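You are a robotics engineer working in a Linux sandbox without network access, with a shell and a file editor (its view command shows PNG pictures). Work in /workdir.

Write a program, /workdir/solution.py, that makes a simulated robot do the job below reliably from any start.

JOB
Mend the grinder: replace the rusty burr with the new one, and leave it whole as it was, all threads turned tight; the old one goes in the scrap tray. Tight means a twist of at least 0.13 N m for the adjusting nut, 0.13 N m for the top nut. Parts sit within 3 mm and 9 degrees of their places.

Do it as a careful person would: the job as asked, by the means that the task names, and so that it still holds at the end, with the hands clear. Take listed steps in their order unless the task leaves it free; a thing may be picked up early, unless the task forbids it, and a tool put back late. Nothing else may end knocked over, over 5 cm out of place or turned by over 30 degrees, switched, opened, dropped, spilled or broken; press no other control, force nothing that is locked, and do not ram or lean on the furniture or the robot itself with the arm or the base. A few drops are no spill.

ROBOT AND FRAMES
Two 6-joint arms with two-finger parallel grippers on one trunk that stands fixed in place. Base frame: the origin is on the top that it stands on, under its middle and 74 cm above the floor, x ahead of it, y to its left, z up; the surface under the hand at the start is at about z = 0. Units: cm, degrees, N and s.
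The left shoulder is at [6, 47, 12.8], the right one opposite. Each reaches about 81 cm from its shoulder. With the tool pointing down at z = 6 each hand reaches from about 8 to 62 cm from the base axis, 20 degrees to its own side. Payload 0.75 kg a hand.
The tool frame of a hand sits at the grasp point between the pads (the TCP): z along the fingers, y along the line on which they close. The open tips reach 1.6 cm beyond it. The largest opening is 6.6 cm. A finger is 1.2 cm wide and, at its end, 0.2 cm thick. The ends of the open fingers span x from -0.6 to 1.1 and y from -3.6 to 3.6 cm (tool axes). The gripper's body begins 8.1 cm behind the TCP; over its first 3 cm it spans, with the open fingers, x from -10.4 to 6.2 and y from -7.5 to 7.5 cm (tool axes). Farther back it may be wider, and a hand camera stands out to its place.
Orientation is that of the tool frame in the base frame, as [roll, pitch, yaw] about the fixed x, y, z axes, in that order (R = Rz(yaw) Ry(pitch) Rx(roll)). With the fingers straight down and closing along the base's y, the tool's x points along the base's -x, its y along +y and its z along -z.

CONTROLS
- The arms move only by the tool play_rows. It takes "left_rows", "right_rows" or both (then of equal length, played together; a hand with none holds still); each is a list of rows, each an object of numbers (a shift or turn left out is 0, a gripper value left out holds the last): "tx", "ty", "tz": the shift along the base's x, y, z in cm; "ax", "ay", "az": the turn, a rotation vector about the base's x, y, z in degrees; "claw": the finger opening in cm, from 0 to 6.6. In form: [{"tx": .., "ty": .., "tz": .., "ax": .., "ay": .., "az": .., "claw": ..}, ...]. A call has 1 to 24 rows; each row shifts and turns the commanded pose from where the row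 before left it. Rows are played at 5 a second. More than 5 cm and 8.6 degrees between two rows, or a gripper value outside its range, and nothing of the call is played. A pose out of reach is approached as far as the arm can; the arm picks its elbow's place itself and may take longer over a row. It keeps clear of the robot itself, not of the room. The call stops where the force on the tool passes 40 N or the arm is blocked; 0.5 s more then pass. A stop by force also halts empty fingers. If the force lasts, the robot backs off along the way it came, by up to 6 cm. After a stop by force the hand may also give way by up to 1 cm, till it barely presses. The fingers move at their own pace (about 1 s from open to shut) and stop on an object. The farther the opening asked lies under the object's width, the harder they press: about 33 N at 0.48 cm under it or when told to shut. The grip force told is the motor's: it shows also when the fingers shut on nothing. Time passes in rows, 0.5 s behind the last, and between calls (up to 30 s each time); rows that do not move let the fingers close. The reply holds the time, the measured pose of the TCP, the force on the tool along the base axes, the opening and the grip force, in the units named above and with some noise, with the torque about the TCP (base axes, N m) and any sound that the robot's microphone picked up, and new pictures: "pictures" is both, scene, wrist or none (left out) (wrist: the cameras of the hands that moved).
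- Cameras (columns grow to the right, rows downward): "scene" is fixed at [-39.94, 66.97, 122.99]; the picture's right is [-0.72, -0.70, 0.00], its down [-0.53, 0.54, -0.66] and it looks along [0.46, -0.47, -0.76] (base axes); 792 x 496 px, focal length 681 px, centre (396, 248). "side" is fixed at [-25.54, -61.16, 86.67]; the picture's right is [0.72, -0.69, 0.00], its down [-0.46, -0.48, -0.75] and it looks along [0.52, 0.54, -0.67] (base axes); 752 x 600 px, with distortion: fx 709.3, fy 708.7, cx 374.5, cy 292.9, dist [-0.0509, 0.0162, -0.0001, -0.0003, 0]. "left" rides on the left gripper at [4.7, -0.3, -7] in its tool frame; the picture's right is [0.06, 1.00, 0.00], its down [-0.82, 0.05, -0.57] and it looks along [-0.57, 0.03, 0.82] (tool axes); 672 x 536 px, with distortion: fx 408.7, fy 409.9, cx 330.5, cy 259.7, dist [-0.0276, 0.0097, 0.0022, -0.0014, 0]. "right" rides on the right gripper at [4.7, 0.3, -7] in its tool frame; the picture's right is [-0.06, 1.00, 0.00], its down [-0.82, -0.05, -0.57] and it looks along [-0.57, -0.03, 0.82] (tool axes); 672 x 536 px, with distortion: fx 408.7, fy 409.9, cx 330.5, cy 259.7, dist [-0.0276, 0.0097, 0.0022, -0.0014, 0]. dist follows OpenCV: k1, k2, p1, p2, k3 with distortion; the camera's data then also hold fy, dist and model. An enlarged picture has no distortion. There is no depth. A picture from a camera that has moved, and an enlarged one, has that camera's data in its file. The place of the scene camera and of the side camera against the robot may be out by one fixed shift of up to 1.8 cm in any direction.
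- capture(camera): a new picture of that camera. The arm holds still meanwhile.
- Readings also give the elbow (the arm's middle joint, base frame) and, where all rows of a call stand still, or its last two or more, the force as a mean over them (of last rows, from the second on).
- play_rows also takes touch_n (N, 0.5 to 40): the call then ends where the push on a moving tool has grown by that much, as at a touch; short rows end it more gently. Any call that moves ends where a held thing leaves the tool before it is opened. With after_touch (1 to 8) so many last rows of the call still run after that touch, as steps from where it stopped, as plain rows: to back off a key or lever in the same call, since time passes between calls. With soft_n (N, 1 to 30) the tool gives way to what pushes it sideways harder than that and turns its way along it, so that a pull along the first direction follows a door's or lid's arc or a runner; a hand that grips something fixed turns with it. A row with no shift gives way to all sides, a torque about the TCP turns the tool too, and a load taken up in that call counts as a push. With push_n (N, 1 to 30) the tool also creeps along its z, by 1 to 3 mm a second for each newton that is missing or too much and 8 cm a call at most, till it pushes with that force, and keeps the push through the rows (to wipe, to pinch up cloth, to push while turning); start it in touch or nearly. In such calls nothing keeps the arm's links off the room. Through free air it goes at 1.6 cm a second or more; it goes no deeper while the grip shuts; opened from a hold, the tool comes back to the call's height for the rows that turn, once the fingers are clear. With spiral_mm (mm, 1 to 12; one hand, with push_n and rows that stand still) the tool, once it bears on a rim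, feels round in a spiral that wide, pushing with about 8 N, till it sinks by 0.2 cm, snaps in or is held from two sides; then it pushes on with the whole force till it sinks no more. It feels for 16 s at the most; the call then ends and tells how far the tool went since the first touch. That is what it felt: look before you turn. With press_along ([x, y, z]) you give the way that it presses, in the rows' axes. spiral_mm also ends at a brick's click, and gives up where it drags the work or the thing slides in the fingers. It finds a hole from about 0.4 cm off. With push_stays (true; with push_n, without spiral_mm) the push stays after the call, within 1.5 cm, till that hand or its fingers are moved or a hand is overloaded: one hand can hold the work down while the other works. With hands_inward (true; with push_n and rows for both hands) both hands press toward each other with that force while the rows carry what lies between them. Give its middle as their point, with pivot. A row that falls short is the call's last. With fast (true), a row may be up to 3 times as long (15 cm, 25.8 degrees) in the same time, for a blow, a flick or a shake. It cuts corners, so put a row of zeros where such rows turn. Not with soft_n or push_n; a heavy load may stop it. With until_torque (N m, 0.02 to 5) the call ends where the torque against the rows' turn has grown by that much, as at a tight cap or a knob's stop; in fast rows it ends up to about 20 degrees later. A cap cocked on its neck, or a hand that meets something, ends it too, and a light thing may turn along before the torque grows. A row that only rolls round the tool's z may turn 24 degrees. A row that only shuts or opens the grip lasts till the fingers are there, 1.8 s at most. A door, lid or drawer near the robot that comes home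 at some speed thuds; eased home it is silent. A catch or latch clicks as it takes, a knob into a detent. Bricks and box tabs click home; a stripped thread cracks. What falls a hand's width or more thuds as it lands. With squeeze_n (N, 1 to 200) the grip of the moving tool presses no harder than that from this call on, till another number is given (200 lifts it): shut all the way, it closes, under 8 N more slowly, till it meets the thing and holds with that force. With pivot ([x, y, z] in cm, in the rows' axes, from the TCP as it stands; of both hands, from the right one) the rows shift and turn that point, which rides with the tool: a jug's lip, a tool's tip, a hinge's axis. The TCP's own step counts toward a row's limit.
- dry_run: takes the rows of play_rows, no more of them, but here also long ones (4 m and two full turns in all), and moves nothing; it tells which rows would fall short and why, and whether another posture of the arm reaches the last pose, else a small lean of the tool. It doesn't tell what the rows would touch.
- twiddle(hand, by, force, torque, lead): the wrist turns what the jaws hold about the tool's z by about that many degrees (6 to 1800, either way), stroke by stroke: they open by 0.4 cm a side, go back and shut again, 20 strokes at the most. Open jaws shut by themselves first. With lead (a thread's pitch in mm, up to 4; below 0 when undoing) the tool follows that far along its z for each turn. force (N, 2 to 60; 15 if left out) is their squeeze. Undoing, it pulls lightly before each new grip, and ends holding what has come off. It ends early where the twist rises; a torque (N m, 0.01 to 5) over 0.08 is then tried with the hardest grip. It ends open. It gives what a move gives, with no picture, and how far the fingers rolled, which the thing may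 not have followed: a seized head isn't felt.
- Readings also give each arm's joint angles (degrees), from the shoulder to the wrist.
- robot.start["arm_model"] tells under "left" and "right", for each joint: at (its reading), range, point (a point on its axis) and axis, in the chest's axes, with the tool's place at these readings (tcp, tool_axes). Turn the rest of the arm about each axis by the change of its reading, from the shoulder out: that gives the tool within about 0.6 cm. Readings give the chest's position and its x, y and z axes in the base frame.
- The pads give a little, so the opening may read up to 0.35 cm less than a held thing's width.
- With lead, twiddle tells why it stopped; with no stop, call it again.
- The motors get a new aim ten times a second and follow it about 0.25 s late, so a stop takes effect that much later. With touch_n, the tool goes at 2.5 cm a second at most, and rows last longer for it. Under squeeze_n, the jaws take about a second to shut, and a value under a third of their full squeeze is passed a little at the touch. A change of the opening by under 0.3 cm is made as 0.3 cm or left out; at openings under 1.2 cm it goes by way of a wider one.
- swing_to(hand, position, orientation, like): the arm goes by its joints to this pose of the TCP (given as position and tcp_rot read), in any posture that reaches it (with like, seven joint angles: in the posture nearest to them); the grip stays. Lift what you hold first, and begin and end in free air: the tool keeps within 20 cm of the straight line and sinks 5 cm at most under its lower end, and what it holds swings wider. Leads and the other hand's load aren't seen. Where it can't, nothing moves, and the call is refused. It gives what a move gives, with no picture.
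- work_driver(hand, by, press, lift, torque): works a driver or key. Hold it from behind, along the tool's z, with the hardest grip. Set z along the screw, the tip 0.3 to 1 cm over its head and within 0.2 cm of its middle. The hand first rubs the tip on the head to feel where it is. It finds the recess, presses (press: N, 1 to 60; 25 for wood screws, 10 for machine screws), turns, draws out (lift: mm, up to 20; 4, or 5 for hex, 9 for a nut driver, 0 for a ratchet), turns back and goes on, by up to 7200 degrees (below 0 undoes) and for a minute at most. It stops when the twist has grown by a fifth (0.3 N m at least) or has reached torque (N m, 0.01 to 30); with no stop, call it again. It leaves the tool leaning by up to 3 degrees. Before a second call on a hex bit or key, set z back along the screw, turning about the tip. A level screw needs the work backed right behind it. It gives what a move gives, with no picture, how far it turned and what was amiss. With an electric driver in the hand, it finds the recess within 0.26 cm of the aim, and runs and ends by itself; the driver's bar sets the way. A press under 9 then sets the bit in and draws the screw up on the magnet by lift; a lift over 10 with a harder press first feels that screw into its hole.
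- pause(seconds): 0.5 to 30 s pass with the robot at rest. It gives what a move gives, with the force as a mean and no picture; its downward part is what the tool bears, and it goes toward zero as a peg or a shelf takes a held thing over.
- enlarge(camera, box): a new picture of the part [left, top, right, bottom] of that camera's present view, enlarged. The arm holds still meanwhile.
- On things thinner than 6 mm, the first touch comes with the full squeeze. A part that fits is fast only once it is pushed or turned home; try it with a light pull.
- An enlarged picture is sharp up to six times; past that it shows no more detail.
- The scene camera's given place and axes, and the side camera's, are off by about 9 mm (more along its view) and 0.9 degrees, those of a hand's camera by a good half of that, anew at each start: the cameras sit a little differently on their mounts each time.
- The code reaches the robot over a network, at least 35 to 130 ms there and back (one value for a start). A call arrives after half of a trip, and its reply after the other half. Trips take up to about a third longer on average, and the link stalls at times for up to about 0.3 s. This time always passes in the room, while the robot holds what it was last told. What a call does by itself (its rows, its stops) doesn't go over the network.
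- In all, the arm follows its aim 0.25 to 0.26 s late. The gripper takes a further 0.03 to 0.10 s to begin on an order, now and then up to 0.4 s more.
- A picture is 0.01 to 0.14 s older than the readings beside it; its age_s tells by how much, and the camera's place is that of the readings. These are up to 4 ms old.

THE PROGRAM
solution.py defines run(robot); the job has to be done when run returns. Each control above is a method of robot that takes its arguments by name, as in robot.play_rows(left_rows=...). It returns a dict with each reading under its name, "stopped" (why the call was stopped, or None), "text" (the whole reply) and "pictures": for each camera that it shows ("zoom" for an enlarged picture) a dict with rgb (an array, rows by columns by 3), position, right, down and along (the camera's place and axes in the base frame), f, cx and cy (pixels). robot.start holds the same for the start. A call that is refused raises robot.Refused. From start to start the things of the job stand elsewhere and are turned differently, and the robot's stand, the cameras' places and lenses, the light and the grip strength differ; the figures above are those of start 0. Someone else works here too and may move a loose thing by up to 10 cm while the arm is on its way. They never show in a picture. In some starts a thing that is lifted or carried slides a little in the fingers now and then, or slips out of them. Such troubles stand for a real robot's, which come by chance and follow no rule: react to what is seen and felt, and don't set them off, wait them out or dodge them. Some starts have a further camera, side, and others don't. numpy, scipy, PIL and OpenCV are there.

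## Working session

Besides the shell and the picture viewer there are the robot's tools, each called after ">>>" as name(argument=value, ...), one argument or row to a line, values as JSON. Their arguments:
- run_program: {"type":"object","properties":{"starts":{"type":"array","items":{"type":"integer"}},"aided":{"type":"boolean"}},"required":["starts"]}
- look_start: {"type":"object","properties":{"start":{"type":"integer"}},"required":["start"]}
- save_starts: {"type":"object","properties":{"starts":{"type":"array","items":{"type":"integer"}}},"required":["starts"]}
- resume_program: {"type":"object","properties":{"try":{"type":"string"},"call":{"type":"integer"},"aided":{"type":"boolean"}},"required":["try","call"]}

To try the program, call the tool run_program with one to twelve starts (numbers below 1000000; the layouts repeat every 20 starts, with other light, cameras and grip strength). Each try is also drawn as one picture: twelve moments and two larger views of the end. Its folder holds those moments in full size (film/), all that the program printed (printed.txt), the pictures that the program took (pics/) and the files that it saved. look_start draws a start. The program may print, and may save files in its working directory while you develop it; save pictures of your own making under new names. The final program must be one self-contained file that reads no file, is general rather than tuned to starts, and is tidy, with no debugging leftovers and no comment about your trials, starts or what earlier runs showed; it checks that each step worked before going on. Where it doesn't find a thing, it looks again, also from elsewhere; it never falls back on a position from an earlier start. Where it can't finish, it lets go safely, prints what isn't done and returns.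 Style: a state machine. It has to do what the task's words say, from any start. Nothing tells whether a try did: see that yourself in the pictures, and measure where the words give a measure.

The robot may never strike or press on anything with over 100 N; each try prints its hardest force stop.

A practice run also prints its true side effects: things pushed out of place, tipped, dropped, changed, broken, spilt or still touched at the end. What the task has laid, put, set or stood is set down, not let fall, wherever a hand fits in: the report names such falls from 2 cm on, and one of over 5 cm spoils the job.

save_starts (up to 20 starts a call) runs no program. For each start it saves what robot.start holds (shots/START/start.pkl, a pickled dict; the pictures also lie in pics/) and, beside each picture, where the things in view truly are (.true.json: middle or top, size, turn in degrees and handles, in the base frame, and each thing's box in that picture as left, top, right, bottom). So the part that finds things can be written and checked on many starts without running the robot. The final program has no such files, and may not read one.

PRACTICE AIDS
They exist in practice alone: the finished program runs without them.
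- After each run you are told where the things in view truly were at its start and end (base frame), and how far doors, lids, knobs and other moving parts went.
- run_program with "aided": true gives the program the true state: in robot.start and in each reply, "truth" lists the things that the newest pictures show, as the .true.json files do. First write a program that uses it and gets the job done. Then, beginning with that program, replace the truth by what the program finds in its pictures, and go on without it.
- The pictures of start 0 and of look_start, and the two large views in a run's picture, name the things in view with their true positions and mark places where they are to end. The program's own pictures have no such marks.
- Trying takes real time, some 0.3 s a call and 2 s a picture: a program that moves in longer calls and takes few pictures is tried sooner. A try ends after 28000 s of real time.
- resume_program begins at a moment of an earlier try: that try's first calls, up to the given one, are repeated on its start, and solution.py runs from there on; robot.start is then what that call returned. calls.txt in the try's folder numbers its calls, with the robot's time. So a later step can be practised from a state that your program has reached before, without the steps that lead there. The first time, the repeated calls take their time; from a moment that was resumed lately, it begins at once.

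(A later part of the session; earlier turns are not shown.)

```bash
cd /workdir && ls && wc -l src/*.py && cat src/h_job.py
```

```text
__pycache__
dev
pics
runs
shots
solution.py
src
src_old
start0
v
   87 src/a_geom.py
  151 src/b_model.py
  281 src/c_vision.py
  316 src/d_arm.py
   63 src/e_calib.py
  343 src/f_scene.py
  117 src/g_plan.py
  449 src/h_job.py
 1807 total
# ---------------------------------------------------------------- the job

STROKE = 160.0          # how far the hand rolls to either side when it turns a nut
TIGHT = 0.195           # N m with which a nut is done up: well over what is asked, and under what the pads bear
OVER_GRINDER = 20.6     # fingertips at this height are clear of the whole grinder
OVER_TABLE = 5.5        # and at this height of all that lies on the table
MOST_STEPS, MOST_TROUBLES = 300, 20
SEARCH_ROUND = [(10, 22), (10, -22), (36, 28), (32, 0), (36, -28)]

# Where a part is tried, one after the other, against the place at which the shaft is seen: x, y and yaw.
TRIES = [(0, 0, 0), (0, 0, 0), *[(*(0.07 * heading(a)), 0) for a in (0, 180, 60, 240, 120, 300)], (0, 0, 4), (0, 0, -4),
         *[(*(0.14 * heading(a)), 0) for a in (30, 210, 90, 270, 150, 330)]]


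class Job:
    """A state machine: every state does one step, checks it and returns the next state."""

    def __init__(self, robot):
        self.robot = robot
        self.arms = [Arm(robot, side) for side in ('left', 'right')]
        self.scene = Scene(self.arms)
        self.nuts = {name: 'tight' for name, part in PARTS.items() if part.pitch}   # or 'running', or 'free'
        self.parked = set()
        self.troubles = 0

    def run(self):
        state = self.survey
        for _ in range(MOST_STEPS):
            try:
                state = state()
            except (Trouble, self.robot.Refused) as trouble:
                print(f'Trouble: {trouble}.')
                self.troubles += 1
                state = self.recover
            if state is None:
                return
            if self.troubles > MOST_TROUBLES:
                break
        self.give_up()

    @property
    def due(self):
        """The part that is to be brought to its place next, once the rusty burr is out."""
        if 'rusty burr' in self.scene.stack:
            return None
        return ['burr', *UPPER_PARTS, None][len(self.scene.stack)] if self.scene.scrapped else 'rusty burr'

    # ---- states: finding out and deciding

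    def survey(self):
        """Finds the grinder, the tray, the new burr and the bare table, and learns the arms' errors."""
        scene = self.scene = Scene(self.arms)
        x, y, turn = ((13, 24, 0), (20, 21, 25), (11, 30, 12))[self.troubles % 3]
        shots = []
        for arm in self.arms:
            self.arm, side = arm, np.sign(arm.shoulder[1])
            for yaw in (-130, -60, 10):
                arm.travel(pointing_down((x, y * side, 30), (yaw + turn) * side))
                shots.append(scene.shoot(arm))
            scene.fit_mount(arm, shots[-3:])
        fixed = [View(picture) for name, picture in self.robot.start['pictures'].items() if name in ('scene', 'side')]
        scene.guess_grinder([(shot.view, shot.camera) for shot in shots] + [(view, view.read) for view in fixed])
        worker, close = self.nearest(scene.grinder), []
        for arm in sorted(self.arms, key=lambda arm: arm is worker):
            self.use(arm)
            for _ in self.look_round(scene.grinder, TRAVEL):
                close.append(scene.calibrate(arm, first=not close))
        if not close:
            raise Trouble('no hand can get a look at the grinder')
        scene.find_crank(close)
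        scene.chart(close + shots)
        for name in ('tray', 'burr'):
            any(scene.spot(name, shot, BETWEEN, THINGS[name].sure) for shot in close + shots)
        return self.choose

    def choose(self):
        scene, top = self.scene, self.scene.top
        if scene.missing:
            return self.search
        if scene.held:
            return self.carry
        if 'rusty burr' in scene.stack or top and scene.stack[top] > PARTS[top].seat + PARTS[top].thread + 0.3:
            return self.lift_off if self.nuts.get(top, 'free') == 'free' else self.unscrew
        if self.nuts.get(top, 'tight') != 'tight':
            return self.screw_on
        return self.pick_up if self.due else self.inspect

    def carry(self):
        """Decides whether the held part goes to its place or on the table."""
        name = self.scene.held
        arm = self.use(next(arm for arm in self.arms if arm.hold is not None))
        if name != self.due:
            return self.park
        limit = np.inf if name in self.parked or arm is self.finisher(name) else DETOUR
        if Planner(self.scene, name).goal(arm, arm.hold)[0] >= limit:
            return self.park
        return self.scrap if name == 'rusty burr' else self.fit_on

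    def search(self):
        """Looks for a missing thing, first where it was last and then all over the table."""
        scene = self.scene
        name = max(scene.missing)
        last = scene.lying[name][:2, 3]
        places = [place for place in SEARCH_ROUND if scene.room_at(place)[0] > 0]
        for place in [last, *sorted(places, key=lambda place: norm(place - last))]:
            arm = self.use(self.nearest(upright(*place)))
            for _ in self.look_round(upright(*place), TRAVEL + 5, first=self.troubles):
                if scene.seek(arm, name):
                    return self.choose
        self.troubles += MOST_TROUBLES // 2
        raise Trouble(f'the {name} is nowhere to be seen')

    def inspect(self):
        """Makes sure that the rusty burr is still in the tray."""
        scene = self.scene
        arm = self.use(self.nearest(scene.lying['tray']))
        next(self.look_round(scene.lying['tray'], TRAVEL), None)
        for name in ('tray', 'rusty burr'):
            scene.locate(arm, name)
        return self.finish if scene.scrapped else self.choose

    # ---- states: at the grinder

    def unscrew(self):
        """Undoes the nut on top, till two strokes have begun at the very end of its thread."""
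        name, part = self.scene.top, PARTS[self.scene.top]
        arm, rise, last_strokes = self.reach_round_nut(), part.pitch * STROKE / 180, 0
        self.nuts[name] = 'running'
        for _ in range(int(part.thread / rise) + 4):
            self.regrip(-STROKE)
            left = part.seat + part.thread - self.scene.stack[name]
            arm.spin(2 * STROKE, sink=-np.clip(left, 0, rise))
            last_strokes += left < 0.12
            if last_strokes == 2:
                break
        self.open(name)
        arm.spin(-arm.roll)
        self.nuts[name] = 'free'
        return self.choose

    def lift_off(self):
        """Draws the top part off the shaft, watching that the grinder stays on the table."""
        scene, name = self.scene, self.scene.top
        arm = self.use(self.nearest(scene.grinder))
        self.reach_round(Planner(scene, name).lift_off(arm))
        self.close(name)
        start, way = arm.pose, CLEAR + 0.5 - scene.stack[name]
        scene.take(arm, name, scene.on_shaft(scene.stack[name]))
        for rise in np.linspace(0.8, way, int(way / 3) + 2):
            if not arm.creep(raised(start, rise), 0.5, 15) or scene.rise(arm, rise) > 0.4:
                arm.creep(start, 0.4, 5)
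                self.leave_on_shaft('running')
                raise Trouble(f'the {name} does not come off')
        scene.measure_hold(arm)
        return self.choose

    def fit_on(self):
        """Slides the held part down the shaft, trying a little to the side where it catches."""
        scene, arm, name = self.scene, self.arm, self.scene.held
        rest = PARTS[name].seat + PARTS[name].thread
        yaw = Planner(scene, name).goal(arm, arm.hold)[1]

        def tool(z, x=0, y=0, turn=0):
            return scene.on_shaft(z, yaw) @ upright(x, y, 0, turn) @ inv(arm.hold)

        arm.travel(scene.open_view(arm, tool(CLEAR + 2), grinder_shape(scene.stack), scene.grinder))
        scene.sight(arm, afresh=True)
        scene.measure_hold(arm)
        arm.travel(tool(CLEAR + 0.5))
        arm.settle(tool(CLEAR), 0.15)
        height = CLEAR
        for offset in TRIES:
            scene.sight(arm)
            scene.measure_hold(arm, closely=True)
            arm.settle(tool(height, *offset), 0.05, 0.2, free=height == CLEAR)
            arm.creep(tool(rest - 0.6, *offset), 0.3, 5)
            height = (arm.pose @ arm.hold)[2, 3]
            if height < rest + 0.35:
                if PARTS[name].drag:
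                    arm.spin(wrap(yaw_of(scene.grinder) + PARTS[name].drag - yaw_of(arm.pose @ arm.hold)))
                self.leave_on_shaft('free')
                self.gauge()
                return self.choose
            height = min(height + 0.8, CLEAR)
            arm.creep(tool(height, *offset), 0.6)
        raise Trouble(f'the {name} does not go down the shaft')

    def screw_on(self):
        """Runs the nut on top down in whole strokes, and the last of the way in short steps till it is tight."""
        name, part = self.scene.top, PARTS[self.scene.top]
        arm, idle = self.reach_round_nut(), []
        for _ in range(5):
            arm.spin_on(-8)
            idle.append(arm.twist)
        for stroke in range(int(part.thread / part.pitch) + 8):
            self.regrip(STROKE)
            self.nuts[name], gap = 'running', self.scene.stack[name] - part.seat
            if stroke == 3 and gap > part.thread - part.pitch:
                break
            if gap > 1.3 * part.pitch + 0.1:
                arm.spin(-2 * STROKE, sink=0.3, until_torque=0.3)
            elif self.tighten(np.median(idle)):
                self.open(name)
                self.gauge()
                if self.scene.stack[name] > part.seat + 0.2:
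                    break
                self.nuts[name] = 'tight'
                return self.choose
        print(f'The {name} does not run down its thread, and is put on anew.')
        self.troubles += 1
        self.open(name)
        return self.refit_nut

    def refit_nut(self):
        self.unscrew()
        return self.lift_off

    # ---- states: on the table

    def park(self):
        """Puts the held part down on bare table, within reach of the arm that is to carry it on.

        A part that has been picked up from its side is put down so nearly upright that it settles on its foot."""
        scene, arm, name = self.scene, self.arm, self.scene.held
        poses = Planner(scene, name).parkings(arm, self.finisher(name) if name == self.due else None)
        pose = next((pose for pose in poses[:15] if arm.allows(pose @ inv(arm.hold))), None)
        if pose is None:
            raise Trouble(f'there is no room for the {name}')
        self.set_down(pose)
        self.parked.add(name)
        return self.choose

    def scrap(self):
        """Stands the rusty burr in the middle of the tray."""
        scene, arm = self.scene, self.arm
        yaw = Planner(scene, scene.held).goal(arm, arm.hold)[1]
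        above = upright(*scene.lying['tray'][:2, 3], CLEAR + 2, yaw) @ inv(arm.hold)
        arm.travel(scene.open_view(arm, above, TRAY, scene.lying['tray']))
        if scene.locate(arm, 'tray'):
            self.set_down(upright(*scene.lying['tray'][:2, 3], TRAY_FLOOR, yaw))
        return self.choose

    def pick_up(self):
        """Takes the part that is due from the table."""
        scene, name, part = self.scene, self.due, PARTS[self.due]
        planner = Planner(scene, name)
        options = planner.pick_ups(self.arms, np.inf) * (name in self.parked) or planner.pick_ups(self.arms, DETOUR)

        def tool(tips=part.tips):
            return raised(scene.pose_of(name), tips - part.tips) @ inv(hold)

        for arm, hold in options[:60]:
            if self.use(arm).allows(tool()):
                break
        else:
            scene.missing.add(name)
            raise Trouble(f'no hand can get at the {name}')
        arm.grip(part.width + SPARE_OPENING)
        arm.travel(tool(OVER_TABLE))
        if not scene.locate(arm, name):
            return self.pick_up
        arm.settle(tool(max(part.height, 2) + 0.8), 0.15, 0.3)
        if not (arm.creep(tool(part.tips + 0.4), 0.6, 6) and scene.locate(arm, name)):
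            raise Trouble(f'the fingers do not get round the {name}')
        arm.settle(tool(), 0.08, 0.08)
        self.close(name)
        scene.take(arm, name, scene.pose_of(name))
        arm.glide(raised(arm.pose, 3), 1)
        scene.measure_hold(arm)
        return self.choose

    # ---- states: after trouble, and at the end

    def recover(self):
        """Gets the hand free and finds out what it still holds."""
        scene, arm = self.scene, self.arm
        arm.anchor()
        scene.mishaps.append(arm.pose)
        if scene.held and not arm.grips(PARTS[scene.held].width):
            scene.lose(*scene.let_go(arm))
        if not scene.held:
            arm.grip(max(arm.opening + SPARE_OPENING, 4.2))
        if arm.pose[2, 3] < TRAVEL - 2:
            arm.creep(raised(arm.pose, TRAVEL - 2 - arm.pose[2, 3]), 1)
        return self.survey if scene.room is None else self.take_stock

    def take_stock(self):
        """Finds the grinder again and what is on top of its shaft."""
        scene = self.scene
        arm = self.use(min(self.arms, key=lambda arm: (arm.hold is not None, arm is not self.nearest(scene.grinder))))
        for name in scene.missing - {'tray'}:
            if norm((scene.lying[name] - scene.grinder)[:2, 3]) < 3:
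                scene.put_on(name, PARTS[name].seat + PARTS[name].thread)
        for _ in self.look_round(scene.grinder, TRAVEL, first=self.troubles):
            scene.sight(arm, unsure=scene.top, afresh=True)
            if not scene.top or scene.gauge(arm):
                return self.choose
        if scene.top:
            scene.lose(scene.top, scene.grinder)
        return self.choose

    def finish(self):
        for arm in self.arms:
            self.retire(arm)
        print('The grinder is whole with its new burr, both nuts are tight, and the rusty burr is in the tray.')

    def give_up(self):
        """Sets down what is held, takes the hands away and tells what is left to do."""
        scene = self.scene
        steps = [self.recover, *[lambda: scene.held and self.carry() and self.park()] * 3]
        for step in steps + [lambda arm=arm: self.retire(arm) for arm in self.arms]:
            with suppress(Trouble, self.robot.Refused):
                step()
        undone = [f'the {name} is not on the grinder' for name in ['burr', *UPPER_PARTS] if name not in scene.stack]
        undone += [f'the {name} is not tight' for name, state in self.nuts.items() if state != 'tight']
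        undone += ['the rusty burr is not seen in the tray'] * (not scene.scrapped)
        print('Not done: ' + '; '.join(undone) + '.')

    # ---- moves that the states share

    def nearest(self, pose):
        return min(self.arms, key=lambda arm: norm(pose[:2, 3] - arm.shoulder[:2]))

    def finisher(self, name):
        """The arm that is nearest to where the part is to end."""
        return self.nearest(self.scene.lying['tray'] if name == 'rusty burr' else self.scene.grinder)

    def retire(self, arm):
        self.arm = arm
        rest = pointing_down((25, 42 * np.sign(arm.shoulder[1]), TRAVEL + 6), 0)
        if norm((arm.pose - rest)[:3, 3]) > 4:
            arm.travel(rest)

    def use(self, arm):
        """Takes the other arm out of this one's way."""
        self.retire(next(other for other in self.arms if other is not arm))
        self.arm = arm
        return arm

    def look_round(self, pose, height, first=0):
        """Takes the hand to one vantage point after another from which its camera shows that place."""
        arm, place = self.arm, pose[:2, 3]
        outward, beyond = arm.outward(place), max(0, norm(place - arm.shoulder[:2]) - 55)
        for roll, back, over in np.roll([(0, 8, 3), (-70, 5, 0), (70, 5, 0)], -first, 0):
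            yaw = outward + roll / (1 + beyond / 5)
            vantage = pointing_down((*(place - back * heading(yaw) - beyond * heading(outward)), height + over), yaw)
            if arm.allows(vantage):
                arm.travel(vantage)
                yield vantage

    def gauge(self):
        """Measures the height of the top part, which has to be on the shaft."""
        if not self.scene.gauge(self.arm):
            raise Trouble(f'the {self.scene.top} is not to be seen on the shaft')

    def reach_round(self, hold):
        """Brings the open fingers round the top part, so that they would hold it like that."""
        scene, arm, name = self.scene, self.arm, self.scene.top

        def tool(tips=0.0):
            return scene.on_shaft(max(scene.stack[name], tips - PARTS[name].tips)) @ inv(hold)

        arm.grip(PARTS[name].width + SPARE_OPENING)
        if np.any(arm.miss(tool()) > (0.5, 0.5, 60)):
            arm.travel(tool(OVER_GRINDER + 0.6))
            scene.sight(arm, unsure=None if name == 'cover' else name, afresh=True)
            arm.travel(tool(OVER_GRINDER))
            arm.settle(tool(OVER_GRINDER), 0.15, 0.3)
            if not arm.creep(raised(tool(), 0.3), 0.8, 8):
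                raise Trouble(f'the fingers do not get round the {name}')
        else:
            arm.spin(wrap(facing(tool()) - facing(arm.pose)))
        self.gauge()
        arm.settle(tool(), 0.07, 0.1)

    def on_axis(self, yaw):
        """The tool pose for turning the nut on top."""
        scene = self.scene
        return pointing_down(scene.on_shaft(scene.stack[scene.top] + PARTS[scene.top].tips + TIPS)[:3, 3], yaw)

    def reach_round_nut(self):
        scene = self.scene
        arm = self.use(self.nearest(scene.grinder))
        self.reach_round(inv(self.on_axis(arm.outward(scene.grinder[:2, 3]))) @ scene.on_shaft(scene.stack[scene.top]))
        return arm

    def regrip(self, roll):
        """Lets go of the nut, rolls the wrist to that side and grips the nut again, right on the wrist's axis."""
        arm, name = self.arm, self.scene.top
        self.open(name)
        arm.spin(roll - arm.roll)
        self.gauge()
        arm.settle(self.on_axis(facing(arm.pose)), 0.07)
        self.close(name)

    def tighten(self, idle):
        """One stroke in short steps. True once the twist, less that of the empty hand, shows the nut to be tight."""
        arm, twists = self.arm, [0.1]
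        arm.spin(0, sink=0.3 + PARTS[self.scene.top].pitch)
        while arm.roll > -STROKE:
            arm.spin_on(-3 if max(twists[-3:]) > 0.08 else -8)
            twists.append((arm.steady_twist() if arm.twist - idle > 0.12 else arm.twist) - idle)
            if twists[-1] > TIGHT or min(twists[-5:]) > TIGHT - 0.035:
                return True
            if twists[-1] < max(twists) - 0.05 > 0.1:
                break
        return False

    def close(self, name):
        self.arm.grip(0)
        if not self.arm.grips(PARTS[name].width):
            raise Trouble(f'the fingers have not closed on the {name}')

    def open(self, name):
        if self.arm.opening < PARTS[name].width + 0.5:
            self.arm.relax()
            self.arm.grip(PARTS[name].width + SPARE_OPENING)

    def leave_on_shaft(self, thread):
        """Lets go of the held part on the shaft; a nut is then in that state."""
        name, pose = self.scene.let_go(self.arm)
        self.scene.put_on(name, pose[2, 3])
        if name in self.nuts:
            self.nuts[name] = thread
        self.open(name)

    def set_down(self, pose):
        """Lowers the held part till it is felt to stand, lets go, and sees where it is."""
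        scene, arm, name = self.scene, self.arm, self.scene.held
        arm.travel(raised(pose, OVER_TABLE - 1) @ inv(arm.hold))
        scene.measure_hold(arm)
        arm.settle(raised(pose, 1.8) @ inv(arm.hold), 0.25, 0.3)
        arm.creep(raised(pose, -1.2) @ inv(arm.hold), 0.3, 5)
        if (arm.pose @ arm.hold - pose)[2, 3] > 0.65:
            scene.bar(pose[:2, 3])
            raise Trouble(f'something is in the way of the {name}')
        scene.lying[name] = levelled(scene.let_go(arm)[1])
        self.open(name)
        arm.creep(raised(arm.pose, max(PARTS[name].height - PARTS[name].tips + 1, 2.5)), 1.2)
        if pose[2, 2] > 0.999:
            scene.locate(arm, name)
        else:
            scene.lose(name, pose)
            self.troubles += 1


def run(robot):
    Job(robot).run()
```

```bash
cd /workdir; cat dev/build.sh; cat dev/lg.sh
```

```text
#!/bin/bash
# build.sh [dev files to append]
cd /workdir
python - "$@" <<'P'
import glob,sys
parts=[open(f).read().strip('\n') for f in sorted(glob.glob('src/*.py'))]+[open(f'dev/{n}.py').read() for n in sys.argv[1:]]
open('solution.py','w').write('\n\n\n'.join(parts).rstrip('\n')+'\n')
P
python -m py_compile solution.py
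# lg.sh run from to [exclude-regex]
awk -v a=$2 -v b=$3 '$1>=a && $1<=b' /workdir/runs/$1/log.txt | grep -v "allows True" | grep -Ev "${4:-sight d|settle n[0-5] }" | sed -E 's/^ *([0-9]+) +[0-9]+ +/\1 /; s/ +/ /g; s/([^0-9])0\./\1./g; s/\.0 / /g; s/\[ /[/g; s/ \]/]/g; s/adjusting nut/adj/; s/ miss//; s/ True//' | cut -c1-${W:-175}
```

```bash
cd /workdir && cat src/a_geom.py src/b_model.py src/d_arm.py
```

```text
from collections import namedtuple
from contextlib import suppress
from copy import copy
from typing import NamedTuple

import cv2
import numpy as np
from scipy import ndimage
from scipy.spatial import cKDTree
from scipy.spatial.transform import Rotation

# ---------------------------------------------------------------- geometry (cm, degrees)

inv = np.linalg.inv
norm = np.linalg.norm


def frame(at=(0, 0, 0), turn=(0, 0, 0)):
    """Rigid transform from a position and a rotation vector."""
    T = np.eye(4)
    T[:3, :3] = Rotation.from_rotvec(np.array(turn, float), degrees=True).as_matrix()
    T[:3, 3] = at
    return T


def upright(x, y, z=0.0, yaw=0.0):
    return frame((x, y, z), (0, 0, yaw))


def apply(T, points):
    return np.asarray(points, float) @ T[:3, :3].T + T[:3, 3]


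def turn_of(T):
    return Rotation.from_matrix(T[:3, :3]).as_rotvec(degrees=True)


def twist_of(T):
    return np.r_[T[:3, 3], turn_of(T)]


def yaw_of(T):
    return np.degrees(np.arctan2(T[1, 0], T[0, 0]))


def tilt_of(T):
    return np.degrees(np.arccos(np.clip(abs(T[2, 2]), 0, 1)))


def wrap(angle, period=360.0):
    return (angle + period / 2) % period - period / 2


def bearing(v):
    return np.degrees(np.arctan2(v[1], v[0]))


def heading(yaw):
    return np.array([np.cos(np.radians(yaw)), np.sin(np.radians(yaw))])


def spread(*sigmas):
    return np.diag(np.square(np.array(sigmas, float)))


def jacobian(function, x):
    here = function(x)
    return np.array([function(x + 1e-3 * d) - here for d in np.eye(len(x))]).T / 1e-3


def shifted(T, by):
    return frame(by) @ T


def raised(T, by):
    return shifted(T, (0, 0, by))


def levelled(T):
    return upright(*T[:3, 3], yaw_of(T))


def lattice(centre, reach, step):
    line = np.arange(-round(reach / step), round(reach / step) + 1) * step
    return np.stack(np.meshgrid(line, line), -1).reshape(-1, 2) + centre


# ---------------------------------------------------------------- shapes

PAINT = dict(table=(175, 163, 130), wood=(115, 70, 38), red=(150, 42, 34), iron=(52, 51, 50), brass=(135, 95, 20),
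             blue=(62, 86, 94), steel=(140, 135, 120), rust=(105, 62, 36), green=(62, 98, 58), black=(24, 23, 20))

# A convex piece. Its outline counts with that weight; a crease shows even against its own paint.
# A shape is a list of them from the bottom up.
Solid = namedtuple('Solid', 'name paint points weight crease', defaults=(1.0, False))


class Part(NamedTuple):
    """A part of the grinder."""
    shape: list
    seat: float             # the height of its foot on the shaft
    height: float
    width: float            # where it is gripped
    tips: float             # the height of the fingertips on it
    period: int = 0         # the turn after which it fits again; 0 if it fits at any
    pitch: float = 0.0
    thread: float = 0.0     # the length of its thread
    droop: float = 0.0      # how far it tips while it is loose on the shaft
    drag: float = 0.0       # how far the nut above it drags it round
    rolls: tuple = ()       # the angles about its x axis at which it can come to lie after a fall
    handle: tuple = ()      # the point by which it is taken then
    sure: float = 0.88      # the share of its outline that tells it from everything else in a picture


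def lathe(*profile, at=(0, 0)):
    """Points of a turned shape from (radius, z) pairs."""
    ring = np.array([heading(a) for a in np.arange(0, 360, 5.0)])
    return np.concatenate([np.c_[r * ring + at, np.full(len(ring), z)] for r, z in profile])


def block(*profile, corner=0.0):
    """Points of a square shape from (half width, z) pairs."""
    angles = np.add.outer(np.arange(4) * 90.0, np.linspace(0, 90, 5) if corner else [45.0])
    return np.array([[*((half - corner) * np.sign(heading(row.mean())) + corner * heading(a)), z]
                     for half, z in profile for row in angles for a in row])


def placed(solids, T):
    return [solid._replace(points=apply(T, solid.points)) for solid in solids]


def radius_of(solids):
    return max(norm(solid.points[:, :2], axis=1).max() for solid in solids)


def fingers(opening):
    shape = np.array([(0.85, 0.2, 1.6), (0.85, -0.012, 1.6), (-0.12, -0.015, 1.6), (2.1, 2.9, -4.6),
                      (-2.95, 0.78, -6.1), (-1, 4, -6.1)]) + (0, opening / 2, 0)
    return [Solid('finger', 'black', shape * (1, side, 1)) for side in (1, -1)]


def burr_shape(paint):
    return [Solid('foot', paint, lathe((1.71, 0)), 0.3, True),
            Solid('cone', paint, lathe((1.71, 0), (1.71, 0.3), (1.25, 1.75)), 0.3),
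            Solid('neck', paint, lathe((1.25, 1.75), (1.25, 3.6)), 0.5),
            Solid('face', paint, lathe((1.25, 3.6)), 1, True),
            Solid('hole', 'black', block((0.68, 3.6)), 1, True)]


def crank_shape():
    x = np.linspace(1.1, 7.9, 10)
    y = 0.71 * np.sin((x - 1.27) / 7.2 * 2 * np.pi)
    across = [0.56 * heading(90 + np.degrees(np.arctan(slope))) for slope in np.gradient(y, x)]
    cuts = [[(*(p + side * d), z) for side in (-1, 1) for z in (0, 0.33)] for p, d in zip(np.c_[x, y], across)]
    return [*[Solid('arm', 'iron', np.array(a + b)) for a, b in zip(cuts, cuts[1:])],
            Solid('arm', 'iron', lathe((0.98, 0), (0.98, 0.33), at=(8.5, 0))),
            Solid('hub', 'iron', lathe((1.3, 0), (1.3, 1.4))),
            Solid('hole', 'black', block((0.44, 1.4)), 1, True),
            Solid('stem', 'wood', lathe((0.55, 0.3), (0.65, 1.9), at=(8.5, 0)), 0),
            Solid('knob', 'wood', lathe((0.8, 1.7), (1.27, 2.14), (1.27, 3.28), (0.8, 3.7), at=(8.5, 0)))]


def ring_shape(paint, radius, height, hole):
    return [Solid('wall', paint, lathe((radius, 0), (radius, height)), 0.5),
            Solid('face', paint, lathe((radius, height)), 1, True), hole]


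PARTS = {
    'rusty burr': Part(burr_shape('rust'), 8.2, 3.6, 2.5, 2.35, 90, rolls=(98,), handle=(0, 0, 2.9)),
    'burr': Part(burr_shape('steel'), 8.2, 3.6, 2.5, 2.35, 90, rolls=(98,), handle=(0, 0, 2.9)),
    'cover': Part([Solid('dome', 'red', lathe((5, 0.55), (5, 0.79), (3.9, 1.66), (3, 2.2))),
                   Solid('boss', 'red', lathe((1.575, 2.25), (1.575, 3.65)), 0.4, True),
                   Solid('hole', 'steel', lathe((0.655, 3.7)), 1, True)], 10.3, 3.7, 3.15, 2.6),
    'adjusting nut': Part(ring_shape('brass', 2.09, 1.1, Solid('hole', 'brass', lathe((0.66, 1.1)), 1, True)),
                          14.0, 1.1, 4.2, 0.2, 0, 0.175, 1.1),
    'collar': Part(ring_shape('blue', 1.4, 0.9, Solid('hole', 'black', block((0.44, 0.9)), 1, True)),
                   15.1, 0.9, 2.8, 0.22, 90),
    'crank': Part(crank_shape(), 16.0, 1.4, 2.6, 0.3, 360, droop=5.5, drag=4.5,
                  rolls=(86, -86), handle=(8.5, 0, 2.7)),
    'top nut': Part([Solid('hole', 'black', lathe((0.35, -0.01)), 1, True),
                     Solid('cap', 'brass', lathe((1.25, 0), (1.25, 1.28), (0.98, 1.76), (0.45, 1.99)))],
                    17.4, 2.0, 2.5, 0.3, 0, 0.1, 0.6, rolls=(90, 125, 180), handle=(0, 0, 0.8))}
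UPPER_PARTS = ['cover', 'adjusting nut', 'collar', 'crank', 'top nut']
TRAY = [Solid('tray', 'green', block((5.2, 0), (5.5, 1.6), (5.5, 2.2), corner=1.2))]
THINGS = {**PARTS, 'tray': Part(TRAY, 0, 2.2, 11, 0, 90, sure=0.62)}
TRAY_FLOOR = 0.4
CLEAR = 19.1        # a part whose foot is this high is off the shaft
BODY = [Solid('foot', 'wood', block((6.69, 0.1), (6.69, 1.05), corner=0.25)),
        Solid('box', 'wood', block((5.75, 0.9), (5.75, 6.6)), 0),
        Solid('plate', 'wood', block((6.36, 6.85), (6.36, 7.34), corner=0.25)),
        Solid('throat', 'iron', lathe((3, 7.4), (4.8, 10)), 0),
        Solid('hopper', 'iron', lathe((5, 10), (5, 10.8))),
        Solid('bowl', 'black', lathe((4.635, 10.8)), 1, True)]
TRUNK = [Solid('trunk', 'iron', lathe((radius, top), at=(x, 0))) for x, radius, top in
         ((0, 5, 5), (0, 3.2, 13), (-1, 2, 60))]


def grounded(solids, pose):
    """The pose, raised or lowered till the solids touch the table."""
    return raised(pose, -min(solid.points[:, 2].min() for solid in placed(solids, pose)))


def rolled(name, roll):
    """The pose of a thing that lies on the table, rolled over by that angle."""
    thing = THINGS[name]
    return grounded(thing.shape, frame(turn=(roll, 0, 0)) @ upright(0, 0, -thing.height / 2)) if roll else np.eye(4)


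def shaft_above(z):
    """What shows of the shaft over that height."""
    sections = [('big square', block, 0.6, 8.6, 11.6, 0), ('thread', lathe, 0.6, 11.8, 14.85, 1),
                ('square', block, 0.4, 15.0, 17.27, 0.5), ('tip', lathe, 0.3, 17.4, 18.5, 1)]
    return [Solid(name, 'steel', form((half, max(low, z)), (half, high)), weight)
            for name, form, half, low, high, weight in sections if high > z + 0.1]


def grinder_shape(stack, unsure=None):
    """The grinder with parts at these heights on its shaft. Only what is sure to be in place counts for its outline."""
    solids, top = list(BODY), 0
    for name, height in stack.items():
        for solid in placed(PARTS[name].shape, upright(0, 0, height)):
            loose = name == unsure or solid.name in ('arm', 'knob', 'foot', 'cone')
            solids += [] if solid.name == 'hole' else [solid._replace(weight=0 if loose else solid.weight)]
        top = height + PARTS[name].height
    return solids + shaft_above(top)


def columns(solids):
    """The room that solids take up on the table, as points with the height of their tops."""
    points = []
    for solid in solids:
        rim = cv2.convexHull(solid.points[:, :2].astype(np.float32))
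        grid = lattice(rim[:, 0].mean(0), np.ptp(rim[:, 0], axis=0).max() / 2, 0.8)
        inside = [point for point in grid if cv2.pointPolygonTest(rim, point.tolist(), False) > 0]
        points += [(*point, solid.points[:, 2].max()) for point in [*rim[::3, 0], *inside]]
    return np.array(points)


# ---------------------------------------------------------------- an arm

JOINTS = [0, 1, 3, 4, 5, 6]
BAND = np.array([0.2, 0.6, 0.3, 0.3, 0.25, 0.25])       # how far a joint trails its aim before it moves
LEAVE = np.array([0.03, 0.05, 0.05, 0.5, 0.4, 0.4])     # joint errors not worth chasing
PADS = np.array([0.25, 0, 1.1])                         # where the fingertips bear on a part, in the tool's frame
TIPS = 1.6                                              # how far the fingertips reach beyond the TCP
TRAVEL = 26.0                                           # height of the TCP on its way from place to place
FOREARM_BALLS = 7


class Trouble(Exception):
    """A step did not go as it should."""


def pointing_down(at, yaw, lean=0.0):
    """Tool pose with the camera looking toward the yaw; a lean swings the fingertips that way."""
    return upright(*at, yaw) @ frame(turn=(0, 180 - lean, 0))


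def facing(tool):
    return bearing(-tool[:2, 0])


def crosswise(hold):
    """Whether a part that is held like that lies across the fingers."""
    return hold[2, 2] > -0.8


def row_of(step):
    return dict(zip(('tx', 'ty', 'tz', 'ax', 'ay', 'az'), step.tolist()))


class Arm:
    """Moves one arm in true coordinates, allowing for its joints' offsets and friction."""

    def __init__(self, robot, side):
        self.robot, self.side = robot, side
        model, chest = robot.start['arm_model'][side], np.array(robot.start['chest position'], float)
        chest = np.round(chest, 1)
        axes = np.array(model['axis'], float)[JOINTS]
        self.axes = axes / norm(axes, axis=1)[:, None]
        self.points = np.array(model['point'], float)[JOINTS] + chest
        self.zero = np.array(model['at'], float)[JOINTS]
        self.limits = np.array(model['range'], float)[JOINTS]
        self.shoulder = self.points[1]
        u, _, v = np.linalg.svd(np.array(model['tool_axes'], float).T)
        self.tip = np.eye(4)
        self.tip[:3, :3], self.tip[:3, 3] = u @ v, model['tcp'] + chest
        self.upper, self.fore, self.length = norm(np.diff([*self.points[[1, 2, 4]], self.tip[:3, 3]], axis=0), axis=1)
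        self.handed = np.sign(self.axes[5, 2])
        self.offsets, self.sag = np.zeros(6), np.zeros(6)
        self.hold = None
        self.note(robot.start)
        self.aim = self.solve(pointing_down(self.read[:3, 3], 0), self.q)
        self.lens = View(robot.start['pictures'][side])
        self.mount = inv(self.read) @ self.lens.read

    def forward(self, q, slopes=False):
        T, lines = np.eye(4), []
        for axis, point, angle in zip(self.axes, self.points, q - self.zero):
            lines.append((apply(T, point), T[:3, :3] @ axis))
            T = T @ frame(point, axis * angle) @ frame(-point)
        T = T @ self.tip
        if slopes:
            return T, np.array([np.r_[np.radians(np.cross(a, T[:3, 3] - p)), a] for p, a in lines]).T
        return T

    def solve(self, T, q, free=slice(0, 6), rounds=30):
        """Joint angles for the tool pose; with three joints free, for its working point alone."""
        q = np.array(q, float)
        point = self.point if free.stop == 3 else np.zeros(3)
        for _ in range(rounds):
            now, slopes = self.forward(q, True)
            miss = np.r_[apply(T, point) - apply(now, point), turn_of(T @ inv(now))][free]
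            if norm(miss) < 1e-3:
                break
            slopes = slopes[free, free]
            step = slopes.T @ np.linalg.solve(slopes @ slopes.T + 1e-5 * np.eye(len(miss)), miss)
            q[free] += step * min(1, 20 / np.abs(step).max())
        return q

    def note(self, reply):
        """Takes over the readings of a reply."""
        side = self.side
        self.read = frame(reply[side + '_position'])
        self.read[:3, :3] = Rotation.from_euler('xyz', reply[side + '_tcp_rot'], degrees=True).as_matrix()
        self.q = self.solve(self.read, np.array(reply[side + '_joint angles'])[JOINTS], rounds=2)
        self.force = np.array(reply[side + '_wrist_force'])
        self.twist = -np.dot(reply[side + '_moment'], self.read[:3, 2])
        self.opening = reply[side + '_opening']
        self.reply = reply
        return reply

    @property
    def pose(self):
        return self.forward(self.q + self.offsets)

    @property
    def camera(self):
        return self.pose @ self.mount

    @property
    def point(self):
        """The point of the tool that has to be in the right place: the foot of what it holds, else its pads."""
        return PADS if self.hold is None else self.hold[:3, 3]

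    @property
    def roll(self):
        """How far the wrist is rolled anticlockwise from the middle of its range."""
        return self.handed * self.q[5]

    def outward(self, at):
        return bearing(np.asarray(at)[:2] - self.shoulder[:2])

    def attitude(self, tool):
        """The tool's lean (a rotation vector) and roll, reckoned from the arm's own plane."""
        own = upright(0, 0, 0, -self.outward(tool[:3, 3])) @ tool
        axis = np.cross((0, 0, -1), own[:3, 2])
        lean = axis * tilt_of(own) / max(norm(axis), 1e-9)
        return np.r_[lean[:2], facing(frame(turn=-lean) @ own)]

    def posed(self, at, attitude):
        lean = frame(turn=(*attitude[:2], 0))
        return upright(*at, self.outward(at)) @ lean @ pointing_down((0, 0, 0), attitude[2])

    def wrist(self, tool):
        return apply(tool, (0, 0, -self.length))

    def elbow(self, tool):
        span = self.wrist(tool) - self.shoulder
        rise = np.arcsin(span[2] / norm(span)) + np.arccos(min(norm(span) / (self.upper + self.fore), 1))
        return self.shoulder + self.upper * np.r_[np.cos(rise) * heading(bearing(span)), np.sin(rise)]

    def cramped(self, tool):
        """Whether the wrist would be bent nearly to its limit."""
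        forearm = self.wrist(tool) - self.elbow(tool)
        return np.degrees(np.arccos(forearm @ tool[:3, 2] / norm(forearm))) > self.limits[4, 1] - 7

    def spare(self, tool):
        """How much farther the arm could stretch from this pose."""
        return self.upper + self.fore - norm(self.wrist(tool) - self.shoulder)

    def reaches(self, tool):
        near = norm((self.wrist(tool) - self.shoulder)[:2]) < 18 or self.cramped(tool)
        return tool[2, 2] < -0.6 and self.spare(tool) > 1.2 and abs(self.attitude(tool)[2]) < 162 and not near

    def eased(self, tool):
        """The pose, leaning outward as far as it takes to reach it."""
        attitude = self.attitude(tool)
        while (self.spare(tool) < 1.0 or self.cramped(tool)) and attitude[1] > -70:
            attitude[1] -= 0.5
            tool = self.posed(tool[:3, 3], attitude)
        return tool

    def balls(self, tool, opening):
        """The hand and then the forearm as balls: x, y, z and radius."""
        half = opening / 2
        hand = np.array([(0.3, half + 0.3, 1, 0.7), (0.2, half + 1, -1.5, 1.5), (-0.5, half + 2, -4.5, 2.5),
                         (0, 4.5, -10.5, 3.2), (3.8, 1.5, -9, 2.6), (-7.5, 2, -10.8, 3), (0, 1, -15, 5)])
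        hand = np.r_[hand, hand * (1, -1, 1, 1)]
        forearm = np.linspace((*self.wrist(tool), 3.8), (*self.elbow(tool), 3.8), FOREARM_BALLS)
        return np.r_[np.c_[apply(tool, hand[:, :3]), hand[:, 3]], forearm]

    @property
    def slack(self):
        """Where in its friction band each joint is aimed."""
        return np.clip(self.aim - self.q - self.sag, -BAND, BAND)

    def rows(self, postures):
        """The rows that take the command from the present aim through these postures."""
        aim, rows = self.aim, []
        for posture in postures:
            before, after = self.forward(aim), self.forward(posture + self.sag)
            turn = 23.9 if np.allclose(aim[:5], (posture + self.sag)[:5]) else 8.4
            step = np.r_[after[:3, 3] - before[:3, 3], turn_of(after @ inv(before))]
            parts = int(max(norm(step[:3]) / 4.5, norm(step[3:]) / turn)) + 1
            rows += [row_of(step / parts)] * parts
            aim = posture + self.sag
        return rows

    def play(self, postures, free=True, **options):
        """Aims the joints at these angles in turn, over and above their sag, which moves in free air reveal."""
        start, rows = self.q, self.rows(postures)
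        self.aim = postures[-1] + self.sag
        for first in range(0, len(rows), 24):
            reply = self.note(self.robot.play_rows(**{self.side + '_rows': rows[first:first + 24]}, **options))
            if reply['stopped'] or 'out of reach' in reply['text']:
                raise Trouble(f'the {self.side} arm did not get through ({reply["stopped"] or "out of reach"})')
        if free:
            moved = self.q - start
            slack = np.where(np.abs(moved) > 2 * BAND, 0.5 * (self.slack + BAND * np.sign(moved)), self.slack)
            self.sag = np.clip(self.aim - self.q - slack, -2, 2)
            self.aim = self.q + slack + self.sag

    def anchor(self):
        """Gives the arm its present pose as an outright command, so that its aim is known exactly."""
        self.sag = np.zeros(6)
        self.aim = self.q
        angles = Rotation.from_matrix(self.read[:3, :3]).as_euler('xyz', degrees=True)
        with suppress(self.robot.Refused):
            self.note(self.robot.swing_to(hand=self.side, position=self.read[:3, 3].tolist(),
                                          orientation=angles.tolist(), like=self.reply[self.side + '_joint angles']))

    def path(self, start, target, pace, turn):
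        """Poses along a straight line; the wrist rolls the way that its limits allow."""
        start, end = (np.r_[T[:3, 3], self.attitude(T)] for T in (start, self.eased(target)))
        change = end - start
        count = int(max(norm(change[:3]) / pace, norm(change[3:5]) * 1.4 / turn, abs(change[5]) / turn)) + 1
        return [self.eased(self.posed(point[:3], point[3:])) for point in np.linspace(start, end, count + 1)[1:]]

    def route(self, target):
        """Up to the travelling height, across, and down to the target."""
        here = self.pose
        if norm((here - target)[:2, 3]) < 1 and abs(wrap(facing(here) - facing(target))) < 15:
            return [target]
        height = max(TRAVEL, here[2, 3], target[2, 3])
        return [raised(T, height - T[2, 3]) for T in (here, target) if T[2, 3] < height - 1] + [target]

    def allows(self, target):
        """Whether the robot would let the hand travel to the target."""
        poses = [self.pose]
        for corner in self.route(target):
            poses += self.path(poses[-1], corner, 25, 60)
        steps = [np.r_[(b - a)[:3, 3], turn_of(b @ inv(a))] for a, b in zip(poses, poses[1:])]
        return 'fall short' not in self.robot.dry_run(**{self.side + '_rows': [row_of(s) for s in steps]})['text']

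    def glide(self, target, pace=3.0):
        """A straight move of that many cm a row."""
        q, slack, postures = self.q + self.offsets, self.slack, []
        for pose in self.path(self.pose, target, pace, 7):
            following = self.solve(pose, q)
            slack = np.clip(slack + 5 * (following - q), -BAND, BAND)
            q = following
            postures.append(q - self.offsets + slack)
        self.play(postures)

    def travel(self, target):
        for corner in self.route(target):
            self.glide(corner)

    def nudge(self, target, free=True):
        """A short move in which each joint is first taken across its friction band."""
        now, target = self.q + self.offsets, self.eased(target)
        goal = self.solve(target, now)
        goal[3:] = np.where(np.abs(goal - now) < LEAVE, now, goal)[3:]
        step = self.solve(target, goal, slice(0, 3)) - now
        moving = np.abs(step) > np.minimum(LEAVE, 0.05)
        self.play([self.q + np.where(moving, BAND * np.sign(step), 0.5 * self.slack) + moving * step], free)

    def miss(self, target):
        """How far the tool is from the target: sideways, in height, and turned."""
        pose, target = self.pose, self.eased(target)
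        shift = apply(pose, self.point) - apply(target, self.point)
        return np.array([norm(shift[:2]), abs(shift[2]), norm(turn_of(inv(pose) @ target))])

    def settle(self, target, sideways, height=0.15, free=True):
        """Nudges the tool to the target, asking a little less with every try."""
        for attempt in range(14):
            if np.all(self.miss(target) < np.array([sideways, height, 0.9]) * (1 + max(0, attempt - 5) / 6)):
                return
            self.nudge(target, free)
        if np.any(self.miss(target) > (0.3 + sideways, 0.3 + height, 3)):
            raise Trouble(f'the {self.side} hand does not come to its place')

    def creep(self, target, step, firm=np.inf):
        """Straight up or down in short corrected steps. False where the push against the tool grows that firm."""
        rise = (apply(target, self.point) - apply(self.pose, self.point))[2]
        count = int(abs(rise) / step) + 1
        pushes = [0.0]
        for left in range(count - 1, -1, -1):
            self.nudge(raised(target, -rise * left / count), free=False)
            push = -np.sign(rise) * self.force[2]
            if push > max(np.median(pushes), 0) + firm:
                return False
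            pushes.append(push)
        return True

    def relax(self):
        """Stops pushing on whatever the tool touches."""
        self.play([self.q], free=False)

    def spin(self, by, sink=0.0, **options):
        """Turns the hand anticlockwise about its axis while the other joints rest, or sink by so many cm."""
        q = self.solve(raised(self.pose, -sink), self.q + self.offsets) - self.offsets
        roll = np.eye(6)[5] * self.handed * (by + BAND[5] * np.sign(by))
        self.play([q + roll * t for t in np.linspace(0, 1, int(abs(by) / 23) + 2)], free=False, **options)

    def spin_on(self, by):
        """Turns the hand a little farther and leaves the aim of the other joints as it is."""
        self.play([self.aim - self.sag + np.eye(6)[5] * self.handed * by], free=False)

    def steady_twist(self):
        """The mean of several readings of the twist."""
        twists = [self.twist]
        for _ in range(3):
            self.note(self.robot.pause(seconds=0.5))
            twists.append(self.twist)
        return np.mean(twists)

    def grip(self, opening):
        self.note(self.robot.play_rows(**{self.side + '_rows': [{'claw': float(min(opening, 6.6))}]}))

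    def grips(self, width):
        return abs(self.opening + 0.1 - width) < 0.3 and self.reply[self.side + '_grip_force'] > 8

    def look(self, box=None):
        if box is None:
            return View(self.robot.capture(camera=self.side)['pictures'][self.side])
        return View(self.robot.enlarge(camera=self.side, box=box)['pictures']['zoom'])

    def hand(self):
        """The fingers as a body in the hand's camera."""
        return fingers(self.opening), inv(self.mount)
```

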